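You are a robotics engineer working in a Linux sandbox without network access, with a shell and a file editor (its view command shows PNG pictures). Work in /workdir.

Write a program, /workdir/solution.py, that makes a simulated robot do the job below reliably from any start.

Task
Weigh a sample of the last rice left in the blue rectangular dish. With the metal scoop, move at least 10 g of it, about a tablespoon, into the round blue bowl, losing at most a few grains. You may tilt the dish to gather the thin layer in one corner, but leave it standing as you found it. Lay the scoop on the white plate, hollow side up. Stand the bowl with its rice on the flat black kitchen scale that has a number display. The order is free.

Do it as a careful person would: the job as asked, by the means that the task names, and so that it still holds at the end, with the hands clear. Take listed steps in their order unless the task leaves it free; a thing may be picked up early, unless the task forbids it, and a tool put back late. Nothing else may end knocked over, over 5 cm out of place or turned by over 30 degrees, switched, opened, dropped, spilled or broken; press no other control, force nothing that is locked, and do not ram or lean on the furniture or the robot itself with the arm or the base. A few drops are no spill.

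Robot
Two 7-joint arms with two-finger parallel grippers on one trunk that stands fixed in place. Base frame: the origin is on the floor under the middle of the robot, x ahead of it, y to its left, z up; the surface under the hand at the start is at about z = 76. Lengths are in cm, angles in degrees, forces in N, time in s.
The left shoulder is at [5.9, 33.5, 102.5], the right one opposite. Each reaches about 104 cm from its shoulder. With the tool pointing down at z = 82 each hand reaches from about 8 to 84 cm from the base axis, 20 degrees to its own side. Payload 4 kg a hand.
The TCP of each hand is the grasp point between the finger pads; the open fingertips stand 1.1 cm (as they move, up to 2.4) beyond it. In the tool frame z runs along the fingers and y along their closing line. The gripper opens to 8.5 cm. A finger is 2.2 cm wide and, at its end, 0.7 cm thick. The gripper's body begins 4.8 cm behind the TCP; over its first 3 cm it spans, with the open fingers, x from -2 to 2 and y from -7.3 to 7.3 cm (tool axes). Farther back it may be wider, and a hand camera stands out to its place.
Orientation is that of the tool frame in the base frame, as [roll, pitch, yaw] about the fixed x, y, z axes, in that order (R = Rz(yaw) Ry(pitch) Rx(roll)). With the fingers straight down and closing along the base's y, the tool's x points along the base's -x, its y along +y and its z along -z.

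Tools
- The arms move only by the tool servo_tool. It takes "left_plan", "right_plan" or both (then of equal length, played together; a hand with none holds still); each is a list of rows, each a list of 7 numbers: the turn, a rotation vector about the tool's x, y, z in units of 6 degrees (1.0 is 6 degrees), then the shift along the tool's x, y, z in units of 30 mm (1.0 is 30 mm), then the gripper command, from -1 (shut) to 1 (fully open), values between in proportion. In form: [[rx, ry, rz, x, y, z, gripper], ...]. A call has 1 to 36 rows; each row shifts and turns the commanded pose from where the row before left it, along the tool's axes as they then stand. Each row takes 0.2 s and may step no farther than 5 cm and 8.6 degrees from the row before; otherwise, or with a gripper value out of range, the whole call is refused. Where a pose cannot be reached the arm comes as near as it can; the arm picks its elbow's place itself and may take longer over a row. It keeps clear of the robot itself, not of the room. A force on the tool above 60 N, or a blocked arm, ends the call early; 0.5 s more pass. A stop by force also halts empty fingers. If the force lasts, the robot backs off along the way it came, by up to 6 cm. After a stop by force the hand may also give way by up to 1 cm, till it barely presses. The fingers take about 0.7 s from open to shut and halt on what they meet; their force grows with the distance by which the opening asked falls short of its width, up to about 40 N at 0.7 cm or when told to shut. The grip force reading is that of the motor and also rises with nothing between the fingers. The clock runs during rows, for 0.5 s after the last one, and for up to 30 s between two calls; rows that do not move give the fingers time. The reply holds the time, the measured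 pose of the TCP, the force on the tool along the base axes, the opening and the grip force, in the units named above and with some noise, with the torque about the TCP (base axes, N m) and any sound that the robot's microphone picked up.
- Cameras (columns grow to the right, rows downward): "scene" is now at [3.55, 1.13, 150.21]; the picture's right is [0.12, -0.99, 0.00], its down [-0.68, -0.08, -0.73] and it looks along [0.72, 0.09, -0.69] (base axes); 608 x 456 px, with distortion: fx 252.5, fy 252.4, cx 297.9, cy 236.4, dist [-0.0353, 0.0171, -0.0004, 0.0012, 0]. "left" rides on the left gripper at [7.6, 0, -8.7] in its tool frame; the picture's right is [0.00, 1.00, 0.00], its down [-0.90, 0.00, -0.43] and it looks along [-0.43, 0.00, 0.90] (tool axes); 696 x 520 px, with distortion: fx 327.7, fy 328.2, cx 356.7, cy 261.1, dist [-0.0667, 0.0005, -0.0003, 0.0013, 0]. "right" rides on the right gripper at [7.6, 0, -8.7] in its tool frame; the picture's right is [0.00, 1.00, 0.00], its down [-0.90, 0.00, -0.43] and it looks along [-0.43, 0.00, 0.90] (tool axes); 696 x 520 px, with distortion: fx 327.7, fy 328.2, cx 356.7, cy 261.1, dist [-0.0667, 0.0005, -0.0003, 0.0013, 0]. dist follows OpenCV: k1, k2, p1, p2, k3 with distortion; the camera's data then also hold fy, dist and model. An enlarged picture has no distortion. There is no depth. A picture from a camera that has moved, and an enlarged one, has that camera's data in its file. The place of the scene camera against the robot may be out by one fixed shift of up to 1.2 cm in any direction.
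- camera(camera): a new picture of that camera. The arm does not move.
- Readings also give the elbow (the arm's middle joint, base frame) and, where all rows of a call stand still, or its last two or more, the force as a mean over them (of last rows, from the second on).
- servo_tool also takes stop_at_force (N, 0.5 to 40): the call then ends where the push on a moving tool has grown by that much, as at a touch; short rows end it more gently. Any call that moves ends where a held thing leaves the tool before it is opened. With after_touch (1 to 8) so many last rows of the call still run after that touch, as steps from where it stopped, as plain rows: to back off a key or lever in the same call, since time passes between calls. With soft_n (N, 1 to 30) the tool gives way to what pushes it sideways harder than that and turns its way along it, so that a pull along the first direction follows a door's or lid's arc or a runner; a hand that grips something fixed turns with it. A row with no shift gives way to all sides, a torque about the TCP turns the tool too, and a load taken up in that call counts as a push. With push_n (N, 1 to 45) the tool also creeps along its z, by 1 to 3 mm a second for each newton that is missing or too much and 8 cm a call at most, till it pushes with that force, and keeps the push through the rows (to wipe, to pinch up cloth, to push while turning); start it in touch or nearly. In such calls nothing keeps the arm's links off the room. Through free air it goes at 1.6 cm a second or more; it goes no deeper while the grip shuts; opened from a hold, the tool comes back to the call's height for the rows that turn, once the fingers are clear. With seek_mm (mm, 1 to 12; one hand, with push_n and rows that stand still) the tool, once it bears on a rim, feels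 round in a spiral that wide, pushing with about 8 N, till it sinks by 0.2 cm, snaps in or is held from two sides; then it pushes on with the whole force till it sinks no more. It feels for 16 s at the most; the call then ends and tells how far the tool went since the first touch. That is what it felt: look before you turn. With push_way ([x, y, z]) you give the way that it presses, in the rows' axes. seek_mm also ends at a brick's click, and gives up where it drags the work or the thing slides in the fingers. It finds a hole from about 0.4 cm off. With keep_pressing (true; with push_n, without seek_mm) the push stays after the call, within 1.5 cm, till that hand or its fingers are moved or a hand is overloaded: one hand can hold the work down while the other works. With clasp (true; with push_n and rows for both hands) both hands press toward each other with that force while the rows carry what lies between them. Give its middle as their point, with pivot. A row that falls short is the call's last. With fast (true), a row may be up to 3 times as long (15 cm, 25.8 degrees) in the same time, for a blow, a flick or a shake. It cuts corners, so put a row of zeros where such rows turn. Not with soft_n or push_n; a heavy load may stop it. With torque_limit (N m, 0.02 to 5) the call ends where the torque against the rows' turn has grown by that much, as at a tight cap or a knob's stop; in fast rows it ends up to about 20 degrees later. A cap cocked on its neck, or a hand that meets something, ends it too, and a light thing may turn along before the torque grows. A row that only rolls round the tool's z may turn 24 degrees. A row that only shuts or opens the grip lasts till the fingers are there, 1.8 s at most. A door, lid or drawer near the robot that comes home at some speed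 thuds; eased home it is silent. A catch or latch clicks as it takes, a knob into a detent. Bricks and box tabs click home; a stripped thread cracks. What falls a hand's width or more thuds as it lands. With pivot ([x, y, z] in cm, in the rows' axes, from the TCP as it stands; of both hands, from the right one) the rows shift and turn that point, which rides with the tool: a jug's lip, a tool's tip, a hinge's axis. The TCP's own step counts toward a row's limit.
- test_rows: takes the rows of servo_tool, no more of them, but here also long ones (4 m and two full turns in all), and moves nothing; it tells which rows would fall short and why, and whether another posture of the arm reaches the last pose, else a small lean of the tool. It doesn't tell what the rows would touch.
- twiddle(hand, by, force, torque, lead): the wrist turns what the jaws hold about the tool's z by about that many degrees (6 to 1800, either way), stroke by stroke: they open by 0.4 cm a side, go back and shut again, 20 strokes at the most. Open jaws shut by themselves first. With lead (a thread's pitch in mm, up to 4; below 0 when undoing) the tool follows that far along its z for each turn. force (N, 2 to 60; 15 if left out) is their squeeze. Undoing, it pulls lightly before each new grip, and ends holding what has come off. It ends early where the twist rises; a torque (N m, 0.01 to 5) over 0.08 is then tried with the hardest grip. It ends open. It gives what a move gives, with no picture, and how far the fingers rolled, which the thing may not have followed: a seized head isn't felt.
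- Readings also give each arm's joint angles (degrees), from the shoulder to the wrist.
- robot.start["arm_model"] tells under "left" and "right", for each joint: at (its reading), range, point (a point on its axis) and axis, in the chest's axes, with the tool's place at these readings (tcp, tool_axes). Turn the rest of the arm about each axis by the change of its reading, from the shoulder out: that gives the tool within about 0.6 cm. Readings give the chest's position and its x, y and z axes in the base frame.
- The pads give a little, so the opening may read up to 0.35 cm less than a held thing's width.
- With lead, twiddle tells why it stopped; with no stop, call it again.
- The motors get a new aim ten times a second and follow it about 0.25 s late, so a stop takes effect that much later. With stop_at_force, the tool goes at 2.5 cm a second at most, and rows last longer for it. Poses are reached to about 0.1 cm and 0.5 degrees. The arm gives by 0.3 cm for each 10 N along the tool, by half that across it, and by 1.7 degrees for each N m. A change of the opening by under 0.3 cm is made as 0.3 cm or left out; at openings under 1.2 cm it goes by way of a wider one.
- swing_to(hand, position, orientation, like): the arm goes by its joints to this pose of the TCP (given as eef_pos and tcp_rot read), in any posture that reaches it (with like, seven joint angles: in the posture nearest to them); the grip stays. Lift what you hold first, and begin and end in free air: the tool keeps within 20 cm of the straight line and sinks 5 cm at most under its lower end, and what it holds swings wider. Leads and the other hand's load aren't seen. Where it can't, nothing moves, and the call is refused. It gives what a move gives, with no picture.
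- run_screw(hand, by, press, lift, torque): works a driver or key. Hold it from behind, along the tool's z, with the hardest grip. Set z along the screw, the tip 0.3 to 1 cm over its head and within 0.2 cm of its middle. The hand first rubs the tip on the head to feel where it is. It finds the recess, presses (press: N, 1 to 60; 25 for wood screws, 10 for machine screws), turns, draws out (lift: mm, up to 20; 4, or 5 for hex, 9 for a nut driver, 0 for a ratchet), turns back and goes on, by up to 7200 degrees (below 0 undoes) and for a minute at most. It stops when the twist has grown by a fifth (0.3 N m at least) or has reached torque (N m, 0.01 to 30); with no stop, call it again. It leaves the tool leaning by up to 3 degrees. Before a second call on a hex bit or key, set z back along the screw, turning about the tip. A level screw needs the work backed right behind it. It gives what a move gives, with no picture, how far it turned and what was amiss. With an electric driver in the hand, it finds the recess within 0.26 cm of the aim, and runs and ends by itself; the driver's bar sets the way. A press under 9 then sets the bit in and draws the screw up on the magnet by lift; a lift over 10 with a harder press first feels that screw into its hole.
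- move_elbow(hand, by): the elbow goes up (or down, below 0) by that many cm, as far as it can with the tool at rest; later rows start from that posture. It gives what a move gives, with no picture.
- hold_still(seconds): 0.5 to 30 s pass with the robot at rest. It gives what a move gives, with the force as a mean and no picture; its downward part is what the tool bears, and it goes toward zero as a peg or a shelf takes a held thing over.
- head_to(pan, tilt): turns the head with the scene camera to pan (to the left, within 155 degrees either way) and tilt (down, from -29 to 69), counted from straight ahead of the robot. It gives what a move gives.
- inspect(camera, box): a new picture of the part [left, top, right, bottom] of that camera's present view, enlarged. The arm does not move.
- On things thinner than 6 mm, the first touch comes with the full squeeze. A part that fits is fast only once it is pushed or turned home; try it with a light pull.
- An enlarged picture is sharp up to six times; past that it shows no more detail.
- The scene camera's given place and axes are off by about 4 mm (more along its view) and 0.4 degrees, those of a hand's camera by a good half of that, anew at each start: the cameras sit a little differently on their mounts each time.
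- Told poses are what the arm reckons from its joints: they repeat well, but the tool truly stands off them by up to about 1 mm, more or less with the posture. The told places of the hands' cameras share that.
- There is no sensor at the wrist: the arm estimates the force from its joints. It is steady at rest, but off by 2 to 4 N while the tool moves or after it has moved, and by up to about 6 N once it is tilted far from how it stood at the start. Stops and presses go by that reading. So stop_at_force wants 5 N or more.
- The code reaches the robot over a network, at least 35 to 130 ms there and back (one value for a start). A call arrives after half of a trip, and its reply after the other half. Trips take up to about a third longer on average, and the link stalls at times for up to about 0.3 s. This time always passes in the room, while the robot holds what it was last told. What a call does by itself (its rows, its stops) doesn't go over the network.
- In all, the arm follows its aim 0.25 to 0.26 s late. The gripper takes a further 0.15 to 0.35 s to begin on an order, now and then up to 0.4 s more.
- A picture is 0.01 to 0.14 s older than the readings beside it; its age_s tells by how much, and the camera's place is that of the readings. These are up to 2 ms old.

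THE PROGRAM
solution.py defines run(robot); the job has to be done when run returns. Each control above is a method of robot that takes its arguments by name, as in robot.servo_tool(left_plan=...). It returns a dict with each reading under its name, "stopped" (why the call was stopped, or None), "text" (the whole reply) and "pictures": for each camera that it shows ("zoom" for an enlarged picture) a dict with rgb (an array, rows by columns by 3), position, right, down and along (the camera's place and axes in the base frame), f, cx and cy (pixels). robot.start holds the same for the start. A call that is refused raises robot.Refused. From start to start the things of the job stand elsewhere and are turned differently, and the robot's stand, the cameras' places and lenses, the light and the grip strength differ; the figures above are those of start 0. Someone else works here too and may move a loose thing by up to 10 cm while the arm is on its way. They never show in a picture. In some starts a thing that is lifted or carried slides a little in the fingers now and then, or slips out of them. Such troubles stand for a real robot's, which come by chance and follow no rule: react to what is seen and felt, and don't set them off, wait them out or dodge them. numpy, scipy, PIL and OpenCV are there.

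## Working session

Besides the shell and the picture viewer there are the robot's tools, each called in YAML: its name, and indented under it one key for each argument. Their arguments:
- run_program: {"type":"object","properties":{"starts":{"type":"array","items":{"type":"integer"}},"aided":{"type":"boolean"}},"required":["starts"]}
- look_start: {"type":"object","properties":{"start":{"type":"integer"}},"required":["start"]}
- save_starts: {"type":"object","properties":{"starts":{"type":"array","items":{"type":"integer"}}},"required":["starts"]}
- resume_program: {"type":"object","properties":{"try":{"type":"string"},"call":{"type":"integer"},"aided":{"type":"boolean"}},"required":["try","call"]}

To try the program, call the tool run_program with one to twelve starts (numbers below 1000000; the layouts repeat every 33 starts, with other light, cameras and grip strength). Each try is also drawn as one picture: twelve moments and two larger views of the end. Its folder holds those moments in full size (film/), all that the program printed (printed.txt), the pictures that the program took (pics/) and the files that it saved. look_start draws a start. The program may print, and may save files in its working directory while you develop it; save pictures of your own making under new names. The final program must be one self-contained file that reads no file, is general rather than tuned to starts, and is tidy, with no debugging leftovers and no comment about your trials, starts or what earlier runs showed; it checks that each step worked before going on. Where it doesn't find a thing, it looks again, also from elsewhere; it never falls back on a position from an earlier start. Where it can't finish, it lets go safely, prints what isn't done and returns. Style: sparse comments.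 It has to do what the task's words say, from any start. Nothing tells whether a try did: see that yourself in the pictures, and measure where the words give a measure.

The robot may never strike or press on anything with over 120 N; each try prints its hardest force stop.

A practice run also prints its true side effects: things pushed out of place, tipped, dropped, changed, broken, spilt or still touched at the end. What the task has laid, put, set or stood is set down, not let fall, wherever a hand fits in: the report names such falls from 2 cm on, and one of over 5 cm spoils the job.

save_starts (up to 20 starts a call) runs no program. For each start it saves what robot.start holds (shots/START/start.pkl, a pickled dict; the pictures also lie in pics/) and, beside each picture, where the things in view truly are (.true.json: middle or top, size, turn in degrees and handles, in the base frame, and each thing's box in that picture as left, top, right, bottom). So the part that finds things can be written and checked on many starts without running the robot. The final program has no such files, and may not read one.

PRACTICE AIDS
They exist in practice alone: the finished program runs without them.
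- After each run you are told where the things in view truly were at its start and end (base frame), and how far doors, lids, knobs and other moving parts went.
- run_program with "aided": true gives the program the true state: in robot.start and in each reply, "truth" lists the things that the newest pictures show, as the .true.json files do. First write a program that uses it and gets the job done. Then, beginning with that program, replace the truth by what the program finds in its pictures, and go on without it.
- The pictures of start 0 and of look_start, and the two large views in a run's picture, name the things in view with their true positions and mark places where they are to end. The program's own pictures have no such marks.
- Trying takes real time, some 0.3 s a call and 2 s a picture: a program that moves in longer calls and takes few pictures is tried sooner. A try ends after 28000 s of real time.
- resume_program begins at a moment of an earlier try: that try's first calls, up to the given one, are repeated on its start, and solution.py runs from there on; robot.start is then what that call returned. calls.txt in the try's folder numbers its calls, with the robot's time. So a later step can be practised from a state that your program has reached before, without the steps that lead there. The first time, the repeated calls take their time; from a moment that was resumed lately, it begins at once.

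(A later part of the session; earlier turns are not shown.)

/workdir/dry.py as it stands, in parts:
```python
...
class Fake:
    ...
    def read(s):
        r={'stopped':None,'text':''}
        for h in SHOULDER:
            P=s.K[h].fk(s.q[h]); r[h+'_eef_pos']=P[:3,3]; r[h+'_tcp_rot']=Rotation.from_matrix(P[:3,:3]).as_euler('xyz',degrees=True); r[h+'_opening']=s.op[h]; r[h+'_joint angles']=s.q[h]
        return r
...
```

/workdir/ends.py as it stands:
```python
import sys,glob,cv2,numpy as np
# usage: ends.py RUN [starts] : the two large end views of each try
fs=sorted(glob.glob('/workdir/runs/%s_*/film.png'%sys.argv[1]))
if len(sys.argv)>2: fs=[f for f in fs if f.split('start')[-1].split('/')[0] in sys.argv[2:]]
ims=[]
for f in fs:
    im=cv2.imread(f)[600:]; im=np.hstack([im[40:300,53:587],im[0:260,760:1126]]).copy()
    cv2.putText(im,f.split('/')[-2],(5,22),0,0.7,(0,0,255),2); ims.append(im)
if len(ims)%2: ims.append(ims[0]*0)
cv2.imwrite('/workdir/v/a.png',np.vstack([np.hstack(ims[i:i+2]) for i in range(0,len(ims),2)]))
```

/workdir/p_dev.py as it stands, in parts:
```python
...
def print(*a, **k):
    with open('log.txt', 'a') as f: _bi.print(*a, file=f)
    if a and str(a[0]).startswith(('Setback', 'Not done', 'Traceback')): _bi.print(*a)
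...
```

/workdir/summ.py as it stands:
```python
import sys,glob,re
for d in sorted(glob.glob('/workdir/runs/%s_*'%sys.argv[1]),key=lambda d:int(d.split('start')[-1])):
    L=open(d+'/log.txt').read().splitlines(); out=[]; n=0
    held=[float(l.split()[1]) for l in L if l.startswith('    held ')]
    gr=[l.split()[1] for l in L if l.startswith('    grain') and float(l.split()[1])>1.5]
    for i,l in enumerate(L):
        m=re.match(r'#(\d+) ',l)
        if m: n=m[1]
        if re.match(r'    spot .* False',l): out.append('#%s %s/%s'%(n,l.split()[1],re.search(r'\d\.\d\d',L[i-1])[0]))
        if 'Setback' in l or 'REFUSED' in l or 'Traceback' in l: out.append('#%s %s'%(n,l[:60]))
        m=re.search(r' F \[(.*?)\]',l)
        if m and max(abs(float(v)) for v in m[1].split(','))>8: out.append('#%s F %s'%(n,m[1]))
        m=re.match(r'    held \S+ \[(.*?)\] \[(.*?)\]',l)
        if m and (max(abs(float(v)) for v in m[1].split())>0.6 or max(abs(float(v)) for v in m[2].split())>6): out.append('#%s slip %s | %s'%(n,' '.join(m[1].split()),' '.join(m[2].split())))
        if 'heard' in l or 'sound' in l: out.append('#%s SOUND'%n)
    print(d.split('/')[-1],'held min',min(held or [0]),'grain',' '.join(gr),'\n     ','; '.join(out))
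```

```bash
cd /workdir && python3 summ.py 025 | cut -c1-600; grep -v "find\|spot" runs/025_start222/log.txt | sed -n 1,125p | cut -c1-200
```

```text
025_start212 held min 0.82 grain 8.3 8.1 9.2 9.2 52.0 
      #40 plate/0.54
025_start213 held min 0.79 grain 6.5 7.6 8.8 8.9 53.6 
      
025_start214 held min 0.84 grain 7.3 7.1 8.5 8.7 9.9 10.1 9.6 51.3 
      #32 dish/0.58
025_start215 held min 0.85 grain 9.0 9.0 8.5 8.1 52.2 
      #50 bowl/0.62; #55 bowl/0.62
025_start216 held min 0.66 grain 9.1 8.5 8.1 2.4 7.7 8.4 8.1 51.7 
      #10 Setback: a move was stopped (stopped in row 4 (left hand): t; #47 slip -0.7 -0.24 0.32 | 4.1 15. 1.5; #63 slip 0.7 -0.33 -1.1 | 35.3 26.8 -0.5; #63 dish/0.41
025_start217 held min 0.82 grain 7.1 7.5 7.2 6.9 48.5 
      #40 plate/0.45
025_start218 held min 0.7 grain 8.4 11.5 8.3 8.5 49.5 
      #10 Setback: a move was stopped (stopped in row 4 (left hand): t; #23 Setback: a move was stopped (stopped in row 5 (left hand): t; #35 Setback: a move was stopped (stopped in row 4 (left hand): t; #76 dish/0.46
025_start219 held min 0.81 grain 8.6 8.4 6.9 7.8 46.2 
      
025_start220 held min 0.87 grain 9.0 9.1 8.9 8.4 55.7 
      
025_start221 held min 0.86 grain 7.0 7.0 7.5 7.4 40.9 
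      #9 slip 0.35 0.31 -0.39 | 6.1 -0.5 -0.1
025_start222 held min 0.82 grain 2.0 2.5 4.1 4.6 4.4 3.2 3.0 2.9 3.7 3.8 3.7 4.1 4.0 4.6 
      #20 slip 0.37 0.46 -0.57 | 7.2 0.5 -0.3; #90 Setback: too little rice reached the bowl.; #92 Setback: too little rice reached the bowl.; #94 Setback: too little rice reached the bowl.; #96 Setback: too little rice reached the bowl.; #98 Setback: too little rice reached the bowl.; #100 Setback: too little rice reached the bowl.; #102 Setback: too little rice reached the bowl.; #104 Setback: too little rice reached the bowl.; #109 plate/0.54
025_start223 held min 0.9 grain 7.7 7.4 9.5 9.2 50.3 
      
#1 t=7.1 swing_to left [-2.3, 32.1, -2.0, 49.9, -0.7, 95.7, 170.8]
#2 t=9.3 swing_to right [6.8, 31.3, -3.2, 51.3, -0.5, 94.0, 170.9]
#3 survey {'camera': 'left'}
#4 survey {'camera': 'right'}
#5 t=13.3 approach_scoop left rows=9 [60.8, 39.59, 83.66] F [0.8, -0.8, 0.4] op 4.91 0.0 [-9, 44, -4, 80, 3, 55, 164] 
#5 t=13.3 approach_scoop right rows=9 [50.58, -33.33, 110.37] F [1.2, -1.7, -0.5] op 8.52 0.0 [-19, 17, 4, 84, -33, 84, 141] 
#6 approach_scoop {'camera': 'left'}
#7 t=16.9  left rows=4 [60.65, 39.77, 78.66] F [-1.1, 0.2, -0.7] op 4.91 0.1 [-11, 48, -6, 82, 6, 49, 161] 
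#8 t=18.8 shut_on_handle/set_fingers left rows=1 [60.69, 39.78, 78.7] F [-0.1, 1.2, 0.9] op 1.72 22.8 [-11, 48, -6, 82, 6, 49, 161] 
#9 t=20.1  left rows=4 [61.03, 39.72, 87.67] F [0.2, 0.1, -2.0] op 1.72 22.7 [-11, 42, -8, 77, 6, 61, 161] 
#10 t=20.9  left rows=1 [61.04, 39.73, 87.71] F [0.3, 0.5, -1.6] op 1.72 23.0 [-11, 42, -8, 77, 6, 61, 161] 
#11 t=25.3  left rows=19 [53.22, 42.53, 87.77] F [-0.6, -0.9, -2.0] op 1.72 23.0 [10, 31, 27, 101, -12, 43, 61] 
#12 t=26.8  left rows=4 [53.24, 42.43, 80.81] F [0.5, 1.5, -1.3] op 1.72 23.0 [7, 38, 22, 105, -16, 33, 63] 
#13 t=28.5  left rows=5 [53.25, 42.48, 78.79] F [0.1, 0.6, -1.6] op 1.72 22.7 [6, 40, 21, 106, -16, 30, 63] 
#14 t=29.8 put_scoop_down/set_fingers left rows=1 [53.25, 42.48, 78.81] F [-0.4, 0.1, 0.0] op 4.91 0.1 [6, 40, 21, 106, -16, 30, 63] 
#15 t=31.4  left rows=5 [53.33, 42.38, 90.84] F [-0.7, 0.2, 0.5] op 4.91 0.1 [11, 28, 27, 99, -11, 48, 59] 
#16 t=34.5 approach_scoop left rows=11 [52.37, 43.31, 83.58] F [-2.2, 0.4, -1.0] op 4.91 0.1 [-53, 45, -13, 119, -79, 42, 157] 
#16 t=34.5 approach_scoop right rows=11 [50.72, -33.49, 110.36] F [2.1, -1.9, 0.3] op 8.52 0.1 [-19, 18, 4, 82, -33, 86, 141] 
#17 approach_scoop {'camera': 'left'}
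#18 t=37.9  left rows=4 [52.66, 43.49, 78.56] F [-2.3, 1.0, -0.8] op 4.91 0.1 [-53, 52, -14, 119, -87, 40, 167] 
#19 t=39.8 shut_on_handle/set_fingers left rows=1 [52.6, 43.49, 78.57] F [-2.1, 0.0, -1.9] op 2.04 22.1 [-53, 52, -14, 119, -87, 40, 168] 
#20 look_past_scoop {'camera': 'left'}
    held 0.90 [ 0.37  0.46 -0.57] [ 7.2  0.5 -0.3] lip [65.61 32.93 75.22] ('err', array([ 0.37, -0.09, -0.74]), array([ 0.4 ,  0.  , -0.67]), [56.8, 40.3, 78.1])
    grain 0.0
#21 t=41.7  left rows=5 [53.0, 43.51, 91.56] F [-1.8, 0.9, -1.6] op 2.04 22.0 [-51, 33, -12, 117, -71, 47, 140] 
#22 t=44.2  left rows=9 [58.17, 26.06, 98.33] F [-1.4, 0.1, -2.3] op 2.04 21.8 [-16, 31, -10, 83, -25, 65, 111] 
#23 look_past_scoop {'camera': 'left'}
    held 0.97 [ 0.05 -0.02 -0.  ] [-2.  -0.6  0.1] lip [58.7  11.87 88.67] ('err', array([ 0.22, -0.11, -0.81]), array([ 0.32, -0.11, -0.72]), [58.5, 21.4, 95.8])
    grain 0.3
#24 t=45.7  left rows=3 [58.54, 25.73, 92.65] F [0.0, 0.4, -1.6] op 2.04 22.1 [-1, 31, -4, 87, -9, 55, 99] 
#25 t=50.6  left rows=22 [58.5, 20.38, 86.56] F [-1.1, 0.2, -1.1] op 2.04 22.1 [-26, 48, -27, 93, -34, 46, 128] 
#26 t=52.2  left rows=5 [58.48, 20.97, 93.98] F [-0.4, 0.6, -2.8] op 2.04 22.6 [-26, 41, -26, 90, -33, 56, 122] 
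#27 look_past_scoop {'camera': 'left'}
    held 0.93 [-0.07 -0.02  0.1 ] [-0.9 -0.1  0.1] lip [58.7   4.8  88.53] ('err', array([ 0.21, -0.25, -0.54]), array([ 0.34, -0.28, -0.5 ]), [58.7, 15.8, 92.7])
    grain 2.0
#28 t=54.4  left rows=2 [56.23, 26.29, 98.07] F [-0.8, 0.9, -1.5] op 2.04 22.4 [-22, 29, -19, 89, -22, 60, 113] 
#29 look_past_scoop {'camera': 'left'}
    held 0.94 [-0.02 -0.02 -0.03] [-0.9 -0.2  0.2] lip [56.67 12.18 88.5 ] ('err', array([ 0.25, -0.13, -0.63]), array([ 0.31, -0.04, -0.62]), [56.5, 21.7, 95.5])
    grain 2.5
#30 t=56.7  left rows=3 [56.06, 25.79, 92.52] F [-0.5, 0.3, -1.9] op 2.04 22.1 [-6, 29, -11, 93, -5, 50, 97] 
#31 t=61.7  left rows=22 [55.99, 20.25, 86.41] F [-0.9, -0.7, -1.8] op 2.04 22.3 [-33, 48, -36, 99, -28, 39, 126] 
#32 t=63.4  left rows=6 [56.11, 21.04, 93.89] F [-1.3, -0.3, -1.9] op 2.04 21.9 [-34, 40, -35, 95, -29, 50, 121] 
#33 look_past_scoop {'camera': 'left'}
    held 0.84 [ 0.01  0.05 -0.17] [1.2 4.9 0.6] lip [56.72  5.31 87.02] ('err', array([ 0.29, -0.28, -0.58]), array([ 0.42, -0.24, -0.52]), [56.4, 16.0, 92.1])
    grain 4.1
#34 t=66.4  left rows=10 [56.27, 1.96, 94.07] F [-1.4, -0.1, -1.3] op 2.04 22.1 [-15, 44, -40, 95, -34, 35, 112] 
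#35 look_past_scoop {'camera': 'left'}
    held 0.87 [ 0.02  0.02 -0.03] [ 0.4 -0.  -0. ] lip [ 56.31 -14.36  88.49] ('err', array([ 0.25, -0.4 , -0.61]), array([ 0.39, -0.32, -0.59]), [56.4, -3.2, 92.7])
    grain 4.6
#36 watch_bowl/enlarge {'camera': 'right', 'box': [209, 40, 527, 277]}
#37 t=72.1  left rows=23 [56.39, -7.38, 96.35] F [-1.4, -1.1, 0.2] op 2.04 22.1 [23, 44, 7, 73, -55, 67, -65] 
#38 t=74.5  left rows=9 [56.49, -0.1, 95.26] F [-2.3, -0.3, 0.2] op 2.04 21.8 [0, 55, -4, 85, -75, 79, -28] 
#39 look_past_scoop {'camera': 'left'}
    held 0.93 [ 0.03 -0.03  0.03] [-0.4  0.9  0.3] lip [ 56.05 -14.36  85.62] ('err', array([-0.23, -0.66, -0.03]), array([-0.38, -0.58, -0.08]), [56.2, -4.3, 92.0])
    grain 0.2
#40 t=76.5  left rows=4 [56.43, -7.46, 104.34] F [-1.8, 0.4, -0.9] op 2.04 22.1 [31, 40, 23, 65, -60, 80, -71] 
#41 t=81.9  left rows=24 [57.44, 26.45, 98.38] F [-1.1, -0.4, -1.6] op 2.04 22.1 [-10, 31, 3, 86, -38, 70, 126] 
#42 look_past_scoop {'camera': 'left'}
    held 0.93 [-0.02  0.02 -0.06] [ 0.1 -0.2 -0.3] lip [57.77 12.3  88.62] ('err', array([ 0.22, -0.24, -0.67]), array([ 0.33, -0.16, -0.63]), [57.7, 21.9, 95.7])
    grain 0.6
#43 t=83.4  left rows=3 [57.46, 25.65, 92.75] F [-0.9, 1.0, -1.2] op 2.04 23.1 [5, 31, 10, 90, -25, 57, 114] 
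#44 t=88.4  left rows=22 [57.32, 20.38, 86.59] F [-1.2, 0.2, -1.4] op 2.0 22.3 [-19, 47, -10, 95, -52, 57, 145] 
#45 t=90.2  left rows=6 [57.48, 21.01, 94.16] F [-0.8, -0.6, -1.0] op 2.0 21.9 [-18, 39, -8, 92, -50, 65, 137] 
#46 look_past_scoop {'camera': 'left'}
    held 0.84 [-0.12  0.03 -0.13] [-0.2  4.5  1.1] lip [58.12  5.24 87.31] ('err', array([ 0.19, -0.31, -0.57]), array([ 0.29, -0.26, -0.55]), [57.9, 16.0, 92.3])
    grain 1.5
#47 t=91.8  left rows=3 [58.33, 26.31, 98.26] F [-1.2, -0.6, -2.3] op 2.0 22.4 [-16, 34, -3, 83, -39, 71, 127] 
#48 look_past_scoop {'camera': 'left'}
    held 0.93 [ 0.04  0.01 -0.03] [ 0.8  0.1 -0. ] lip [58.79 12.17 88.38] ('err', array([ 0.27, -0.27, -0.61]), array([ 0.36, -0.2 , -0.57]), [58.6, 21.8, 95.4])
    grain 1.5
#49 t=93.3  left rows=3 [58.6, 25.51, 92.91] F [-1.2, 0.7, -0.3] op 2.0 22.2 [-2, 33, 2, 86, -25, 59, 115] 
#50 t=98.3  left rows=22 [58.45, 20.26, 86.63] F [-1.4, -0.2, -1.0] op 2.0 22.2 [-23, 52, -16, 90, -49, 60, 143] 
#51 t=100.0  left rows=6 [58.47, 20.91, 94.25] F [-2.2, -0.1, -1.1] op 2.0 22.1 [-23, 44, -14, 88, -48, 67, 135] 
#52 look_past_scoop {'camera': 'left'}
    held 0.82 [-0.03  0.   -0.16] [0.4 3.4 0.5] lip [58.96  4.96 87.43] ('err', array([ 0.23, -0.43, -0.5 ]), array([ 0.3 , -0.34, -0.58]), [58.8, 15.9, 92.2])
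    grain 4.4
#53 t=103.0  left rows=10 [56.16, 2.09, 94.12] F [-1.5, -0.2, -2.1] op 2.0 21.8 [-8, 44, -22, 95, -59, 49, 134] 
#54 look_past_scoop {'camera': 'left'}
    held 0.97 [ 0.06 -0.   -0.08] [-0.3  0.2  0. ] lip [ 56.08 -14.28  88.15] ('err', array([ 0.19, -0.46, -0.56]), array([ 0.26, -0.39, -0.58]), [56.3, -3.1, 92.4])
    grain 3.2
#55 watch_bowl/enlarge {'camera': 'right', 'box': [207, 39, 525, 276]}
#56 t=108.4  left rows=23 [56.45, -7.11, 96.48] F [-1.0, -0.2, -0.2] op 2.0 22.0 [33, 43, 22, 71, -55, 70, -70] 
#57 t=110.9  left rows=9 [56.66, 0.28, 95.21] F [-2.5, -1.1, -0.8] op 2.0 21.6 [10, 49, 9, 87, -79, 80, -31] 
#58 look_past_scoop {'camera': 'left'}
    held 0.89 [-0.09  0.01 -0.  ] [ 0.  -0.3 -0.5] lip [ 56.32 -14.04  85.52] ('err', array([-0.27, -0.67, -0.05]), array([-0.39, -0.68,  0.01]), [56.4, -4.1, 92.1])
    grain 0.3
#59 t=112.8  left rows=4 [56.39, -7.07, 104.32] F [-0.3, -0.6, -1.5] op 2.0 22.1 [39, 41, 37, 63, -61, 84, -75] 
#60 t=118.5  left rows=25 [56.31, 26.2, 98.61] F [-2.0, 0.4, -1.3] op 2.0 21.9 [-6, 33, 14, 87, -49, 78, 136] 
#61 look_past_scoop {'camera': 'left'}
    held 0.97 [ 0.07  0.   -0.01] [-0.1  0.2  0.1] lip [56.74 12.15 88.44] ('err', array([ 0.27, -0.34, -0.68]), array([ 0.38, -0.19, -0.7 ]), [56.6, 21.8, 95.6])
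    grain 0.8
#62 t=119.8  left rows=3 [56.07, 25.36, 93.05] F [-0.3, -0.6, -1.3] op 2.0 21.9 [6, 31, 18, 92, -38, 63, 126] 
#63 t=124.9  left rows=22 [56.02, 20.38, 86.81] F [-1.3, -1.0, -1.0] op 2.0 22.1 [-15, 50, 1, 96, -63, 70, 156] 
#64 t=126.7  left rows=6 [56.05, 21.03, 94.39] F [-2.2, -1.9, -2.4] op 2.0 21.8 [-14, 42, 2, 94, -60, 76, 147] 
#65 look_past_scoop {'camera': 'left'}
    held 0.91 [-0.03 -0.01 -0.01] [-0.6 -0.1  0.2] lip [56.46  4.65 88.52] ('err', array([ 0.18, -0.49, -0.59]), array([ 0.37, -0.41, -0.57]), [56.4, 15.9, 92.7])
    grain 3.0
#66 t=129.2  left rows=4 [57.29, 26.15, 98.54] F [-1.9, -0.3, -2.1] op 2.0 22.0 [-9, 34, 10, 86, -48, 77, 134] 
#67 look_past_scoop {'camera': 'left'}
    held 0.94 [0.01 0.   0.03] [-0.  -0.  -0.3] lip [57.72 12.02 88.43] ('err', array([ 0.24, -0.33, -0.65]), array([ 0.33, -0.26, -0.7 ]), [57.6, 21.7, 95.5])
    grain 2.9
#68 t=130.9  left rows=3 [57.41, 25.5, 92.96] F [-0.4, 0.6, -0.6] op 2.0 22.3 [3, 32, 14, 90, -36, 62, 125] 
#69 t=136.0  left rows=22 [57.39, 20.26, 86.91] F [-0.8, -0.4, -1.7] op 2.0 21.5 [-17, 51, -3, 93, -60, 68, 153] 
#70 t=137.5  left rows=5 [57.36, 21.06, 94.34] F [-2.1, -0.6, -0.8] op 2.0 21.8 [-17, 43, -1, 91, -58, 74, 145] 
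#71 look_past_scoop {'camera': 'left'}
    held 0.91 [-0.02 -0.02  0.04] [0.7 0.3 0.3] lip [57.87  4.74 88.41] ('err', array([ 0.22, -0.43, -0.51]), array([ 0.28, -0.36, -0.54]), [57.7, 15.9, 92.6])
    grain 3.7
#72 t=139.3  left rows=4 [58.44, 26.25, 98.52] F [-2.2, -0.7, -1.6] op 2.0 22.0 [-12, 35, 4, 83, -45, 76, 131] 
#73 look_past_scoop {'camera': 'left'}
    held 0.93 [-0.02  0.    0.04] [-0.3  0.3 -0.2] lip [58.85 12.12 88.53] ('err', array([ 0.26, -0.24, -0.63]), array([ 0.35, -0.28, -0.57]), [58.7, 21.7, 95.6])
    grain 3.8
#74 t=140.9  left rows=3 [58.52, 25.48, 92.95] F [-0.6, -0.2, -1.4] op 2.0 21.9 [0, 34, 10, 87, -34, 63, 123] 
#75 t=145.8  left rows=22 [58.39, 20.14, 86.7] F [-1.5, -0.3, -1.1] op 2.0 22.0 [-19, 53, -6, 90, -57, 67, 150] 
#76 t=147.6  left rows=6 [58.54, 20.95, 94.29] F [-2.3, 0.3, -1.4] op 2.0 21.9 [-19, 45, -5, 88, -56, 73, 142] 
#77 look_past_scoop {'camera': 'left'}
    held 0.89 [-0.02  0.01  0.02] [-0.   0.   0.1] lip [58.87  4.62 88.5 ] ('err', array([ 0.23, -0.44, -0.45]), array([ 0.35, -0.37, -0.4 ]), [58.8, 15.8, 92.6])
    grain 3.7
#78 t=149.4  left rows=4 [56.1, 26.08, 98.45] F [-1.1, -0.9, -1.7] op 2.0 22.1 [-15, 33, 0, 87, -43, 74, 132] 
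#79 look_past_scoop {'camera': 'left'}
    held 0.93 [ 0.06 -0.   -0.07] [-0.2 -0.   0.2] lip [56.49 11.93 88.37] ('err', array([ 0.22, -0.33, -0.68]), array([ 0.32, -0.27, -0.61]), [56.4, 21.6, 95.5])
    grain 4.1
#80 t=151.9  left rows=3 [56.0, 25.55, 93.04] F [-0.6, -0.9, -2.1] op 2.0 21.5 [-3, 31, 4, 92, -32, 59, 122] 
#81 t=156.8  left rows=22 [56.03, 20.28, 86.8] F [-1.7, -0.8, -1.5] op 2.0 21.8 [-23, 51, -12, 96, -55, 62, 151] 
#82 t=158.8  left rows=6 [56.01, 21.03, 94.27] F [-1.5, -1.1, -1.4] op 2.0 21.8 [-23, 43, -11, 93, -54, 69, 144] 
#83 look_past_scoop {'camera': 'left'}
```

```bash
cd /workdir && python3 ends.py 025 && cp v/a.png v/e025.png
```

```text
(no output)
```

View /workdir/v/e025.png

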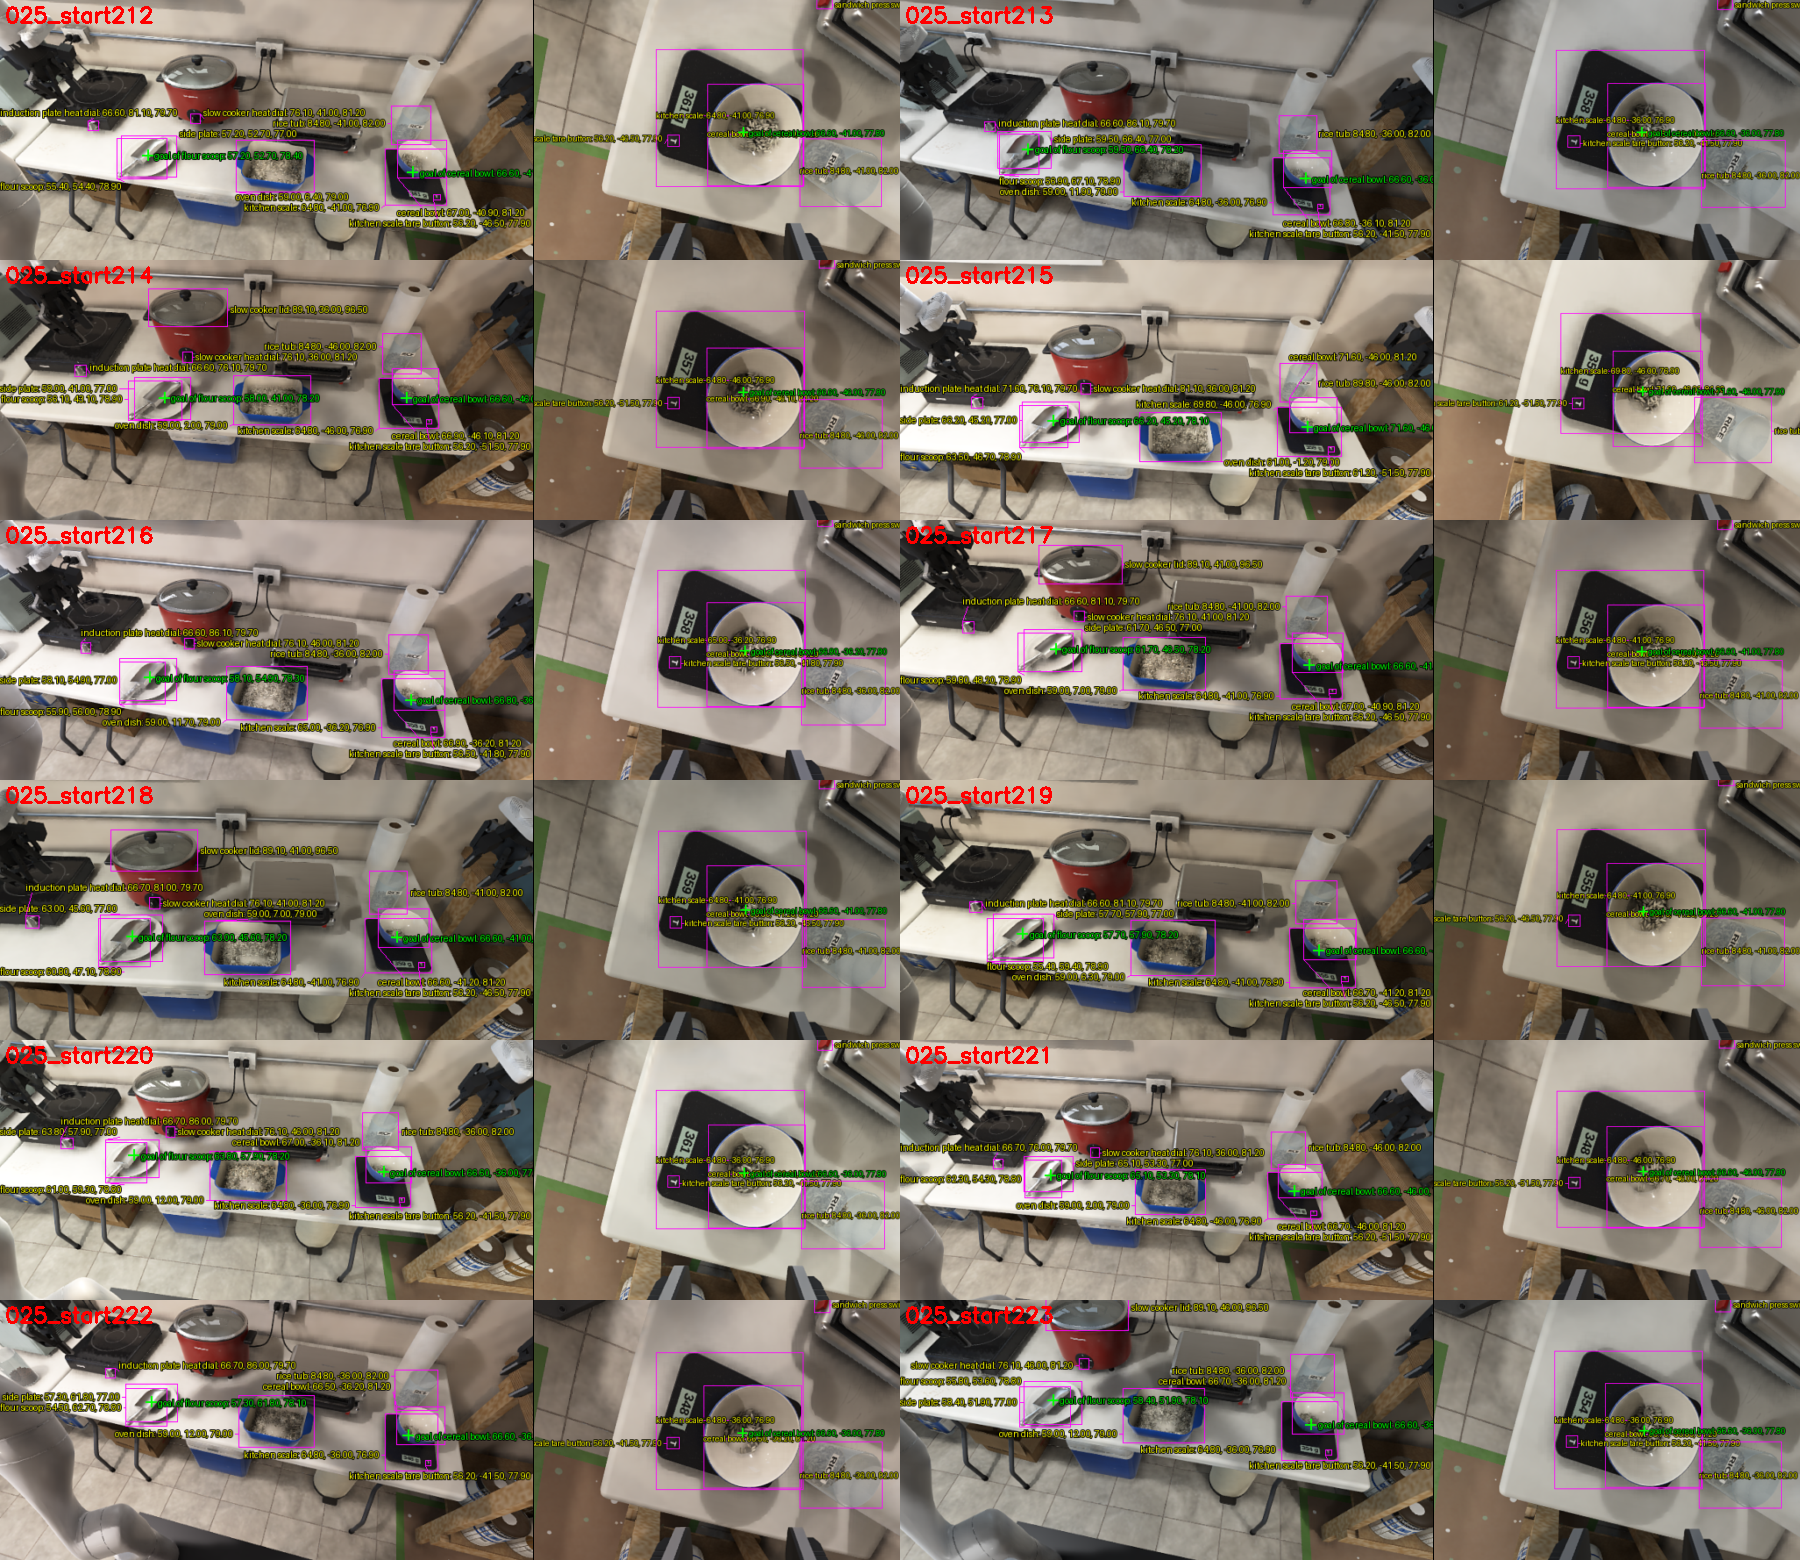

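```bash
cd /workdir && cat > cal.py <<'E'
import glob,re,numpy as np
rows=[]
for d in sorted(glob.glob('runs/02[0-9]_*')):
    try: L=open(d+'/log.txt').read().splitlines()
    except: continue
    for i,l in enumerate(L):
        if 'shut_on_handle' in l and 'look_past_scoop' in L[i+1]:
            m=re.match(r"    held (\S+) \[(.*?)\] \[(.*?)\] lip \[(.*?)\] \('err', array\(\[(.*?)\]\), array\(\[(.*?)\]\), \[(.*?)\]",L[i+2])
            if not m: continue
            f=lambda s:np.array([float(v) for v in s.replace(',',' ').split()])
            c=f(m[7])
            if c[2]>78.4: continue
            g=[float(x.split()[1]) for x in L[i+3:] if x.startswith('    grain') and float(x.split()[1])>1.5][:4]
            rows.append((f(m[5])[2],d[5:],float(m[1]),f(m[2]),f(m[3]),f(m[4])[2],f(m[5]),g))
rows.sort(key=lambda r:r[0])
for r in rows[:9]+rows[-7:]: print(*r[1:])
print(len(rows),np.std([r[0] for r in rows]),np.mean([r[0] for r in rows]))
E
python3 cal.py; grep -n "watch_bowl\|view_from_above" runs/025_start222/log.txt; grep -v "find\|spot" runs/025_start221/log.txt | sed -n 9,40p | cut -c1-190
```

```text
025_start222 0.9 [ 0.37  0.46 -0.57] [ 7.2  0.5 -0.3] 75.22 [ 0.37 -0.09 -0.74] [2.0, 2.5, 4.1, 4.6]
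025_start221 0.86 [ 0.35  0.31 -0.39] [ 6.1 -0.5 -0.1] 75.62 [ 0.19 -0.06 -0.53] [7.0, 7.0, 7.5, 7.4]
024_start211 0.91 [ 0.89  0.23 -0.27] [3.8 1.2 0.1] 75.33 [ 0.15  0.08 -0.45] [6.4, 6.3, 7.5, 7.7]
024_start208 0.92 [ 0.98  0.01 -0.23] [4.3 1.5 0.9] 75.37 [ 0.2  -0.15 -0.41] [8.5, 8.2, 8.3, 8.5]
024_start208 0.89 [ 0.02 -0.06  0.04] [7.  0.6 0.8] 75.34 [ 0.24 -0.15 -0.37] [8.5, 8.2, 8.3, 8.5]
024_start206 0.91 [-0.05 -0.13 -0.24] [5.6 1.  1.1] 75.48 [-0.06 -0.13 -0.36] [8.3, 8.6, 3.3, 7.8]
024_start208 0.84 [ 0.13  0.14 -0.  ] [-2.2 -0.6 -1.1] 75.49 [ 0.08 -0.17 -0.33] [8.5, 8.2, 8.3, 8.5]
024_start209 0.87 [ 0.11 -0.   -0.18] [5.  1.3 0. ] 75.53 [ 0.17  0.02 -0.29] [6.6, 6.7, 7.1, 6.5]
024_start203 0.87 [ 0.22 -0.11 -0.12] [-2.2  0.8 -0.4] 75.64 [ 0.03 -0.34 -0.24] [6.3, 6.3, 6.8, 7.0]
022_start6 0.86 [-0.19 -0.11  0.43] [-0.2  0.8  0.3] 76.19 [ 0.02 -0.01  0.31] [7.0, 7.3, 8.8, 8.6]
025_start219 0.88 [-0.16 -0.05  0.44] [-2.3  1.1  0.8] 76.18 [-0.19  0.04  0.32] [8.6, 8.4, 6.9, 7.8]
024_start205 0.88 [-0.18 -0.16  0.49] [-0.4  0.8  0.7] 76.22 [ 0.21 -0.17  0.35] [10.2, 10.3, 10.2, 10.6]
023_start6 0.89 [-0.16 -0.19  0.48] [-0.9  0.4  0.6] 76.34 [-0.05  0.04  0.38] [8.7, 8.2, 10.0, 9.5]
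023_start18 0.9 [-0.07 -0.18  0.58] [0.  1.3 1.1] 76.15 [ 0.   -0.27  0.39] [9.7, 9.1, 9.8, 7.9]
025_start212 0.87 [-0.13 -0.02  0.59] [-2.2  1.2  0.5] 76.26 [-0.13 -0.13  0.42] [8.3, 8.1, 9.2, 9.2]
022_start18 0.89 [-0.14 -0.4   0.64] [0.6 1.4 1.6] 76.2 [-0.05 -0.3   0.48] [13.5, 13.0, 12.2]
39 0.2775067448286222 -0.02051282051282052
70:#36 watch_bowl/enlarge {'camera': 'right', 'box': [209, 40, 527, 277]}
107:#55 watch_bowl/enlarge {'camera': 'right', 'box': [207, 39, 525, 276]}
168:#86 watch_bowl/enlarge {'camera': 'right', 'box': [207, 38, 525, 276]}
227:#120 view_from_above {'camera': 'left'}
238:#122 view_from_above {'camera': 'right'}
262:#135 view_from_above {'camera': 'right'}
#8 t=18.2 shut_on_handle/set_fingers left rows=1 [54.65, 21.82, 78.55] F [0.2, 0.1, 1.4] op 2.05 41.7 [33, 52, 11, 140, -16, -60, -15] 
#9 look_past_scoop {'camera': 'left'}
    held 0.86 [ 0.35  0.31 -0.39] [ 6.1 -0.5 -0.1] lip [71.35 21.54 75.62] ('err', array([ 0.19, -0.06, -0.53]), array([ 0.18,  0.09, -0.56]), [60.0, 22.0, 78.1])
    grain 0.8
#10 t=20.3  left rows=5 [54.94, 21.81, 91.68] F [0.2, 1.6, 0.9] op 2.05 42.0 [38, 25, 18, 138, -21, -32, -1] 
#11 t=23.6  left rows=13 [58.43, 16.53, 97.52] F [0.7, 0.0, 1.5] op 2.05 41.8 [-10, 32, -20, 85, -20, 56, 98] 
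#12 look_past_scoop {'camera': 'left'}
    held 0.92 [-0.07 -0.03  0.07] [-1.2  0.4  0.4] lip [58.71  2.38 88.09] ('err', array([ 0.03, -0.03, -0.54]), array([ 0.15, -0.05, -0.41]), [58.7, 11.8, 95.0])
    grain 0.4
#13 t=25.4  left rows=3 [58.43, 16.04, 91.99] F [0.5, -1.4, -0.9] op 2.05 41.7 [6, 34, -10, 85, -3, 53, 84] 
#14 t=30.6  left rows=23 [58.48, 10.24, 85.79] F [1.1, -1.2, 2.0] op 2.05 41.9 [-22, 53, -40, 94, -23, 34, 113] 
#15 t=32.2  left rows=5 [58.52, 10.92, 93.23] F [2.0, 0.9, 2.5] op 2.05 41.8 [-23, 45, -41, 91, -23, 43, 107] 
#16 look_past_scoop {'camera': 'left'}
    held 0.91 [-0.04 -0.02  0.09] [-0.5  0.3  0.2] lip [58.56 -5.24 88.15] ('err', array([ 0.07, -0.17, -0.39]), array([ 0.11, -0.08, -0.3 ]), [58.7, 5.7, 92.1])
    grain 7.0
#17 t=35.4  left rows=10 [55.11, -8.41, 93.08] F [1.7, -0.4, 1.5] op 2.05 41.8 [0, 46, -38, 88, -24, 31, 95] 
#18 look_past_scoop {'camera': 'left'}
    held 0.93 [ 0.02  0.02 -0.03] [ 0.3 -0.  -0.1] lip [ 54.03 -24.62  88.07] ('err', array([ 0.04, -0.17, -0.43]), array([ 0.11, -0.19, -0.37]), [54.9, -13.7, 92.0])
    grain 7.0
#19 watch_bowl/enlarge {'camera': 'right', 'box': [207, 41, 524, 278]}
#20 t=41.2  left rows=23 [53.97, -18.76, 96.23] F [1.6, -1.6, 1.5] op 2.05 42.0 [30, 49, 3, 65, -58, 64, -71] 
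#21 t=43.6  left rows=9 [54.64, -11.24, 95.9] F [0.7, -0.4, 4.3] op 2.05 41.8 [8, 58, -11, 81, -80, 73, -30] 
#22 look_past_scoop {'camera': 'left'}
    held 0.86 [ 0.07  0.05 -0.1 ] [ 1.7 -0.1 -0.5] lip [ 54.01 -24.92  85.81] ('err', array([-0.18, -0.53,  0.16]), array([-0.31, -0.49,  0.17]), [54.4, -15.2, 92.3])
    grain 0.0
#23 t=45.6  left rows=4 [54.27, -18.5, 104.28] F [0.7, 0.4, 2.0] op 2.05 41.7 [38, 45, 22, 60, -67, 76, -78] 
#24 t=51.2  left rows=24 [56.31, 16.5, 97.39] F [0.5, 0.1, 0.9] op 2.05 42.5 [7, 28, 8, 89, -37, 62, 113] 
#25 look_past_scoop {'camera': 'left'}
    held 0.96 [-0.03 -0.01  0.02] [-1.  -0.1  0.1] lip [56.33  2.29 88.09] ('err', array([ 0.07, -0.1 , -0.48]), array([ 0.22, -0.  , -0.48]), [56.5, 11.8, 94.9])
    grain 0.1
#26 t=52.8  left rows=3 [55.78, 16.01, 92.1] F [2.1, 0.4, 0.7] op 2.05 42.4 [22, 30, 14, 91, -21, 53, 97] 
#27 t=58.0  left rows=23 [55.85, 10.31, 85.79] F [0.6, -0.1, 1.6] op 2.05 42.0 [-7, 43, -12, 101, -58, 43, 139] 
```

```bash
cd /workdir && grep -v "find\|spot" runs/025_start216/log.txt | sed -n 50,125p | cut -c1-190; grep -n "dish" runs/025_start212/log.txt runs/025_start219/log.txt | grep find | cut -c1-170
```

```text
    grain 1.2
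#41 t=98.4  left rows=5 [55.39, 37.26, 91.66] F [-0.1, 0.3, 0.5] op 2.04 20.8 [-70, 47, -67, 132, -21, -20, 71] 
#42 t=101.1  left rows=10 [58.5, 25.71, 97.52] F [-1.5, 1.0, 1.0] op 2.04 20.9 [-37, 41, -51, 83, 4, 59, 92] 
#43 look_past_scoop {'camera': 'left'}
    held 0.87 [-0.05  0.03 -0.02] [-0.6 -0.1  0. ] lip [58.63 11.75 88.4 ] ('err', array([-0.15, -0.07,  0.17]), array([-0.29, -0.09,  0.38]), [58.7, 21.0, 94.9])
    grain 0.0
#44 t=102.7  left rows=3 [58.85, 25.27, 91.92] F [-0.2, 0.5, 0.2] op 2.04 21.1 [-20, 38, -39, 86, 18, 55, 79] 
#45 t=107.7  left rows=22 [58.75, 19.53, 85.87] F [-1.4, 0.5, -0.1] op 2.04 21.3 [-40, 61, -57, 92, 6, 40, 97] 
#46 t=109.6  left rows=6 [58.82, 20.36, 93.52] F [-1.7, 0.8, 0.1] op 2.04 21.3 [-42, 55, -62, 89, 3, 48, 95] 
#47 look_past_scoop {'camera': 'left'}
    held 0.72 [-0.7  -0.24  0.32] [ 4.1 15.   1.5] lip [59.22  6.9  85.17] ('err', array([-0.69,  0.36,  1.2 ]), array([-0.71,  0.28,  1.42]), [59.4, 15.8, 90.5])
    grain 9.1
#48 t=112.8  left rows=11 [56.58, -0.36, 92.91] F [-1.9, 1.7, 1.1] op 2.04 20.6 [-25, 65, -66, 91, -1, 31, 91] 
#49 look_past_scoop {'camera': 'left'}
    held 0.82 [-0.01  0.    0.04] [-1.7  0.3 -0.1] lip [ 55.65 -15.45  88.28] ('err', array([-0.55,  0.66,  1.17]), array([-0.55,  0.69,  1.32]), [56.7, -5.5, 91.1])
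    grain 8.5
#50 watch_bowl/enlarge {'camera': 'right', 'box': [207, 39, 525, 277]}
#51 t=118.5  left rows=23 [55.03, -9.77, 95.38] F [-2.2, 1.3, 0.1] op 2.04 20.9 [26, 42, 0, 72, -38, 59, -80] 
#52 t=120.9  left rows=9 [55.21, -2.74, 94.96] F [-2.6, 0.3, 1.0] op 2.04 21.1 [-3, 50, -19, 90, -66, 59, -34] 
#53 look_past_scoop {'camera': 'left'}
    held 0.83 [-0.1  -0.01  0.03] [ 0.8 -0.3 -0.3] lip [ 55.71 -15.29  85.52] ('err', array([ 0.69,  1.39, -0.05]), array([ 0.66,  1.52, -0.06]), [55.0, -7.2, 91.8])
    grain 0.6
#54 t=122.9  left rows=4 [54.91, -9.78, 103.19] F [-0.9, 0.8, 0.5] op 2.04 21.0 [37, 38, 21, 65, -49, 73, -81] 
#55 t=128.4  left rows=24 [56.83, 25.26, 96.93] F [-1.9, 1.3, 1.0] op 1.9 20.9 [-20, 36, -9, 86, -39, 70, 128] 
#56 look_past_scoop {'camera': 'left'}
    held 0.75 [ 0.27  0.08 -0.5 ] [-0.6 -1.8 -0.4] lip [56.36 11.75 88.3 ] ('err', array([-0.72, -0.  ,  1.43]), array([-0.48,  0.26,  1.09]), [57.3, 21.1, 93.3])
    grain 8.1
#57 t=130.1  left rows=3 [56.55, 24.73, 91.65] F [-1.0, 1.2, 0.9] op 1.9 21.1 [-5, 33, -1, 91, -26, 57, 117] 
#58 t=135.0  left rows=22 [56.55, 18.89, 85.96] F [-2.2, 1.2, 0.1] op 1.8 21.8 [-26, 53, -20, 95, -50, 56, 147] 
#59 t=136.8  left rows=6 [56.62, 19.79, 93.48] F [-1.9, 0.4, 0.2] op 1.8 21.9 [-27, 45, -21, 93, -48, 62, 139] 
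#60 look_past_scoop {'camera': 'left'}
    held 0.67 [-0.4  -0.15  0.56] [-1.7  5.1  2.6] lip [56.9   5.36 87.69] ('err', array([-0.7 ,  0.79,  1.28]), array([-0.74,  0.64,  1.88]), [57.2, 14.8, 91.3])
    grain 2.4
#61 t=139.5  left rows=1 [56.65, 19.74, 97.91] F [-2.3, 1.2, 1.3] op 1.8 21.6 [-26, 40, -19, 91, -48, 67, 134] 
#62 t=140.6  left rows=2 [59.03, 18.77, 97.42] F [-2.9, 2.2, 0.5] op 1.8 21.9 [-20, 39, -17, 85, -42, 65, 128] 
#63 look_past_scoop {'camera': 'left'}
    held 0.66 [ 0.7  -0.33 -1.1 ] [35.3 26.8 -0.5] lip [62.    9.92 83.74] ('err', array([-0.38,  1.55, -1.56]), array([-1.58, -0.48,  1.16]), [59.5, 14.2, 94.6])
    grain 0.4
#64 t=144.0  left rows=4 [59.4, 19.09, 91.45] F [-2.4, -0.1, 1.4] op 1.63 22.0 [-18, 44, -15, 86, -41, 61, 124] 
#65 t=148.0  left rows=11 [59.44, 19.08, 84.13] F [-1.2, 1.1, 2.7] op 1.63 21.8 [-18, 52, -15, 88, -43, 55, 132] stopped in row 11 (left hand): the force on the tool changed by as much as wa
   TEXT clock: 148.0 | left_eef_pos: [59.44, 19.08, 84.13] | left_tcp_rot: [-172.9, -46.3, -97.2] | left_ft_force: [-1.2, 1.1, 2.7] | left_torque: [0.11, -0.04, -0.13] | left_opening: 1.63 |
#66 t=149.2 reseat/set_fingers left rows=1 [59.47, 18.96, 84.13] F [-1.7, 0.8, 2.2] op 3.37 0.1 [-18, 52, -15, 88, -43, 55, 132] 
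#67 t=150.5  left rows=4 [58.52, 19.77, 82.77] F [-0.7, 0.1, 3.2] op 3.37 0.1 [-13, 49, -10, 89, -39, 53, 123] 
#68 t=151.7 shut_on_handle/set_fingers left rows=1 [58.52, 19.77, 82.76] F [-0.6, 0.3, 3.1] op 2.04 20.9 [-13, 49, -10, 89, -39, 53, 123] 
#69 look_past_scoop {'camera': 'left'}
    held 0.82 [ 0.15  0.09 -0.32] [-0.2 -2.5  1.8] lip [59.18  3.93 76.65] ('err', array([ 0.03, -0.22, -0.13]), array([ 0.1 , -0.17, -0.02]), [58.9, 14.6, 81.2])
    grain 7.7
#70 t=153.6  left rows=5 [58.9, 19.63, 95.74] F [-1.4, 0.3, -0.6] op 2.04 20.7 [-11, 38, -8, 81, -36, 68, 110] 
#71 look_past_scoop {'camera': 'left'}
    held 0.89 [ 0.02  0.01 -0.06] [-0.3 -0.2 -0. ] lip [59.55  3.83 89.56] ('err', array([ 0.03, -0.12, -0.12]), array([ 0.12, -0.17,  0.  ]), [59.3, 14.4, 94.1])
    grain 8.4
#72 t=156.6  left rows=10 [56.06, 0.65, 93.87] F [-1.0, -0.1, 0.5] op 2.04 20.4 [5, 40, -13, 85, -40, 53, 103] 
#73 look_past_scoop {'camera': 'left'}
    held 0.94 [ 0.03  0.01 -0.04] [ 0.   0.  -0.2] lip [ 55.64 -15.5   88.34] ('err', array([ 0.02, -0.16, -0.14]), array([ 0.03, -0.12, -0.03]), [56.1, -4.7, 92.4])
    grain 8.1
#74 watch_bowl/enlarge {'camera': 'right', 'box': [206, 39, 524, 277]}
#75 t=162.3  left rows=23 [55.47, -8.9, 96.18] F [-2.8, 0.5, 0.8] op 1.87 21.6 [26, 42, 13, 84, -72, 64, -57] 
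#76 t=164.7  left rows=9 [55.8, -1.65, 95.27] F [-2.2, 2.3, 1.9] op 1.87 21.2 [4, 57, 1, 92, -89, 85, -24] 
#77 look_past_scoop {'camera': 'left'}
    held 0.80 [-0.23 -0.06  0.33] [-0.4  0.3 -0.3] lip [ 55.79 -15.2   85.46] ('err', array([-0.08, -0.5 , -0.24]), array([-0.03, -0.15, -0.47]), [55.8, -5.2, 91.9])
    grain 0.0
#78 t=166.6  left rows=4 [55.47, -9.16, 103.95] F [-2.6, 1.0, 1.8] op 1.87 21.4 [30, 37, 20, 78, -70, 72, -67] 
#79 t=171.7  left rows=22 [57.95, 30.36, 96.69] F [-1.6, 0.3, 0.3] op 1.84 21.9 [-10, 36, 6, 78, -33, 77, 118] 
#80 watch_bowl/enlarge {'camera': 'right', 'box': [205, 39, 524, 277]}
    grain 51.7
#81 t=175.1  left rows=12 [50.25, 56.31, 89.8] F [-0.4, 0.9, 0.9] op 1.84 21.6 [-47, 33, 10, 119, -85, 53, 133] 
#82 look_past_scoop {'camera': 'left'}
    held 0.85 [-0.43  0.04 -0.25] [ 0.3 -5.8 -1. ] lip [66.22 53.16 88.34] ('err', array([ 0.3 , -0.11, -0.14]), array([0.29, 0.01, 0.01]), [54.9, 55.7, 89.7])
    grain 0.1
#83 t=177.1  left rows=5 [51.48, 56.45, 81.9] F [-0.6, 1.0, 1.9] op 1.84 21.6 [-44, 42, 9, 117, -89, 47, 137] 
#84 t=178.7  left rows=5 [51.29, 56.55, 79.86] F [-0.9, 0.8, 3.1] op 1.84 22.0 [-44, 45, 9, 117, -92, 47, 141] 
#85 t=180.1 put_scoop_down/set_fingers left rows=1 [51.39, 56.49, 79.8] F [-0.5, 0.4, 2.6] op 4.9 0.1 [-44, 45, 9, 117, -92, 47, 141] 
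#86 t=182.4  left rows=5 [51.43, 56.57, 91.81] F [-0.4, 1.0, 2.5] op 4.83 0.0 [-41, 29, 12, 113, -73, 50, 115] 
#87 t=185.4  left rows=12 [48.69, 59.63, 110.46] F [-0.8, 0.9, 0.5] op 4.83 0.0 [-30, 24, 13, 66, -15, 88, 123] 
#88 view_from_above {'camera': 'left'}
#89 t=191.4  right rows=3 [53.14, -21.61, 110.19] F [0.1, -0.1, -1.1] op 4.93 0.1 [-4, 20, -16, 73, -5, 80, 101] 
runs/025_start212/log.txt:7:    find dish 0.95 seen 1.00 [58.47  6.63] 90 ('err', array([-0.53, -0.37]), 90.0, 0)
runs/025_start212/log.txt:32:    find dish 0.77 seen 0.52 [58.82  6.52] 90 ('err', array([-0.18, -0.48]), 90.0, 0)
runs/025_start212/log.txt:57:    find dish 0.74 seen 0.49 [59.14  6.18] 89 ('err', array([ 0.14, -0.62]), 90.0, 0)
runs/025_start219/log.txt:7:    find dish 0.95 seen 1.00 [59.03  6.66] 90 ('err', array([ 0.03, -0.34]), 90.0, 0)
runs/025_start219/log.txt:32:    find dish 0.74 seen 0.50 [58.98  6.8 ] 90 ('err', array([-0.02, -0.2 ]), 90.0, 0)
runs/025_start219/log.txt:57:    find dish 0.66 seen 0.38 [59.24  6.37] 89 ('err', array([ 0.24, -0.23]), 90.0, 0)
```

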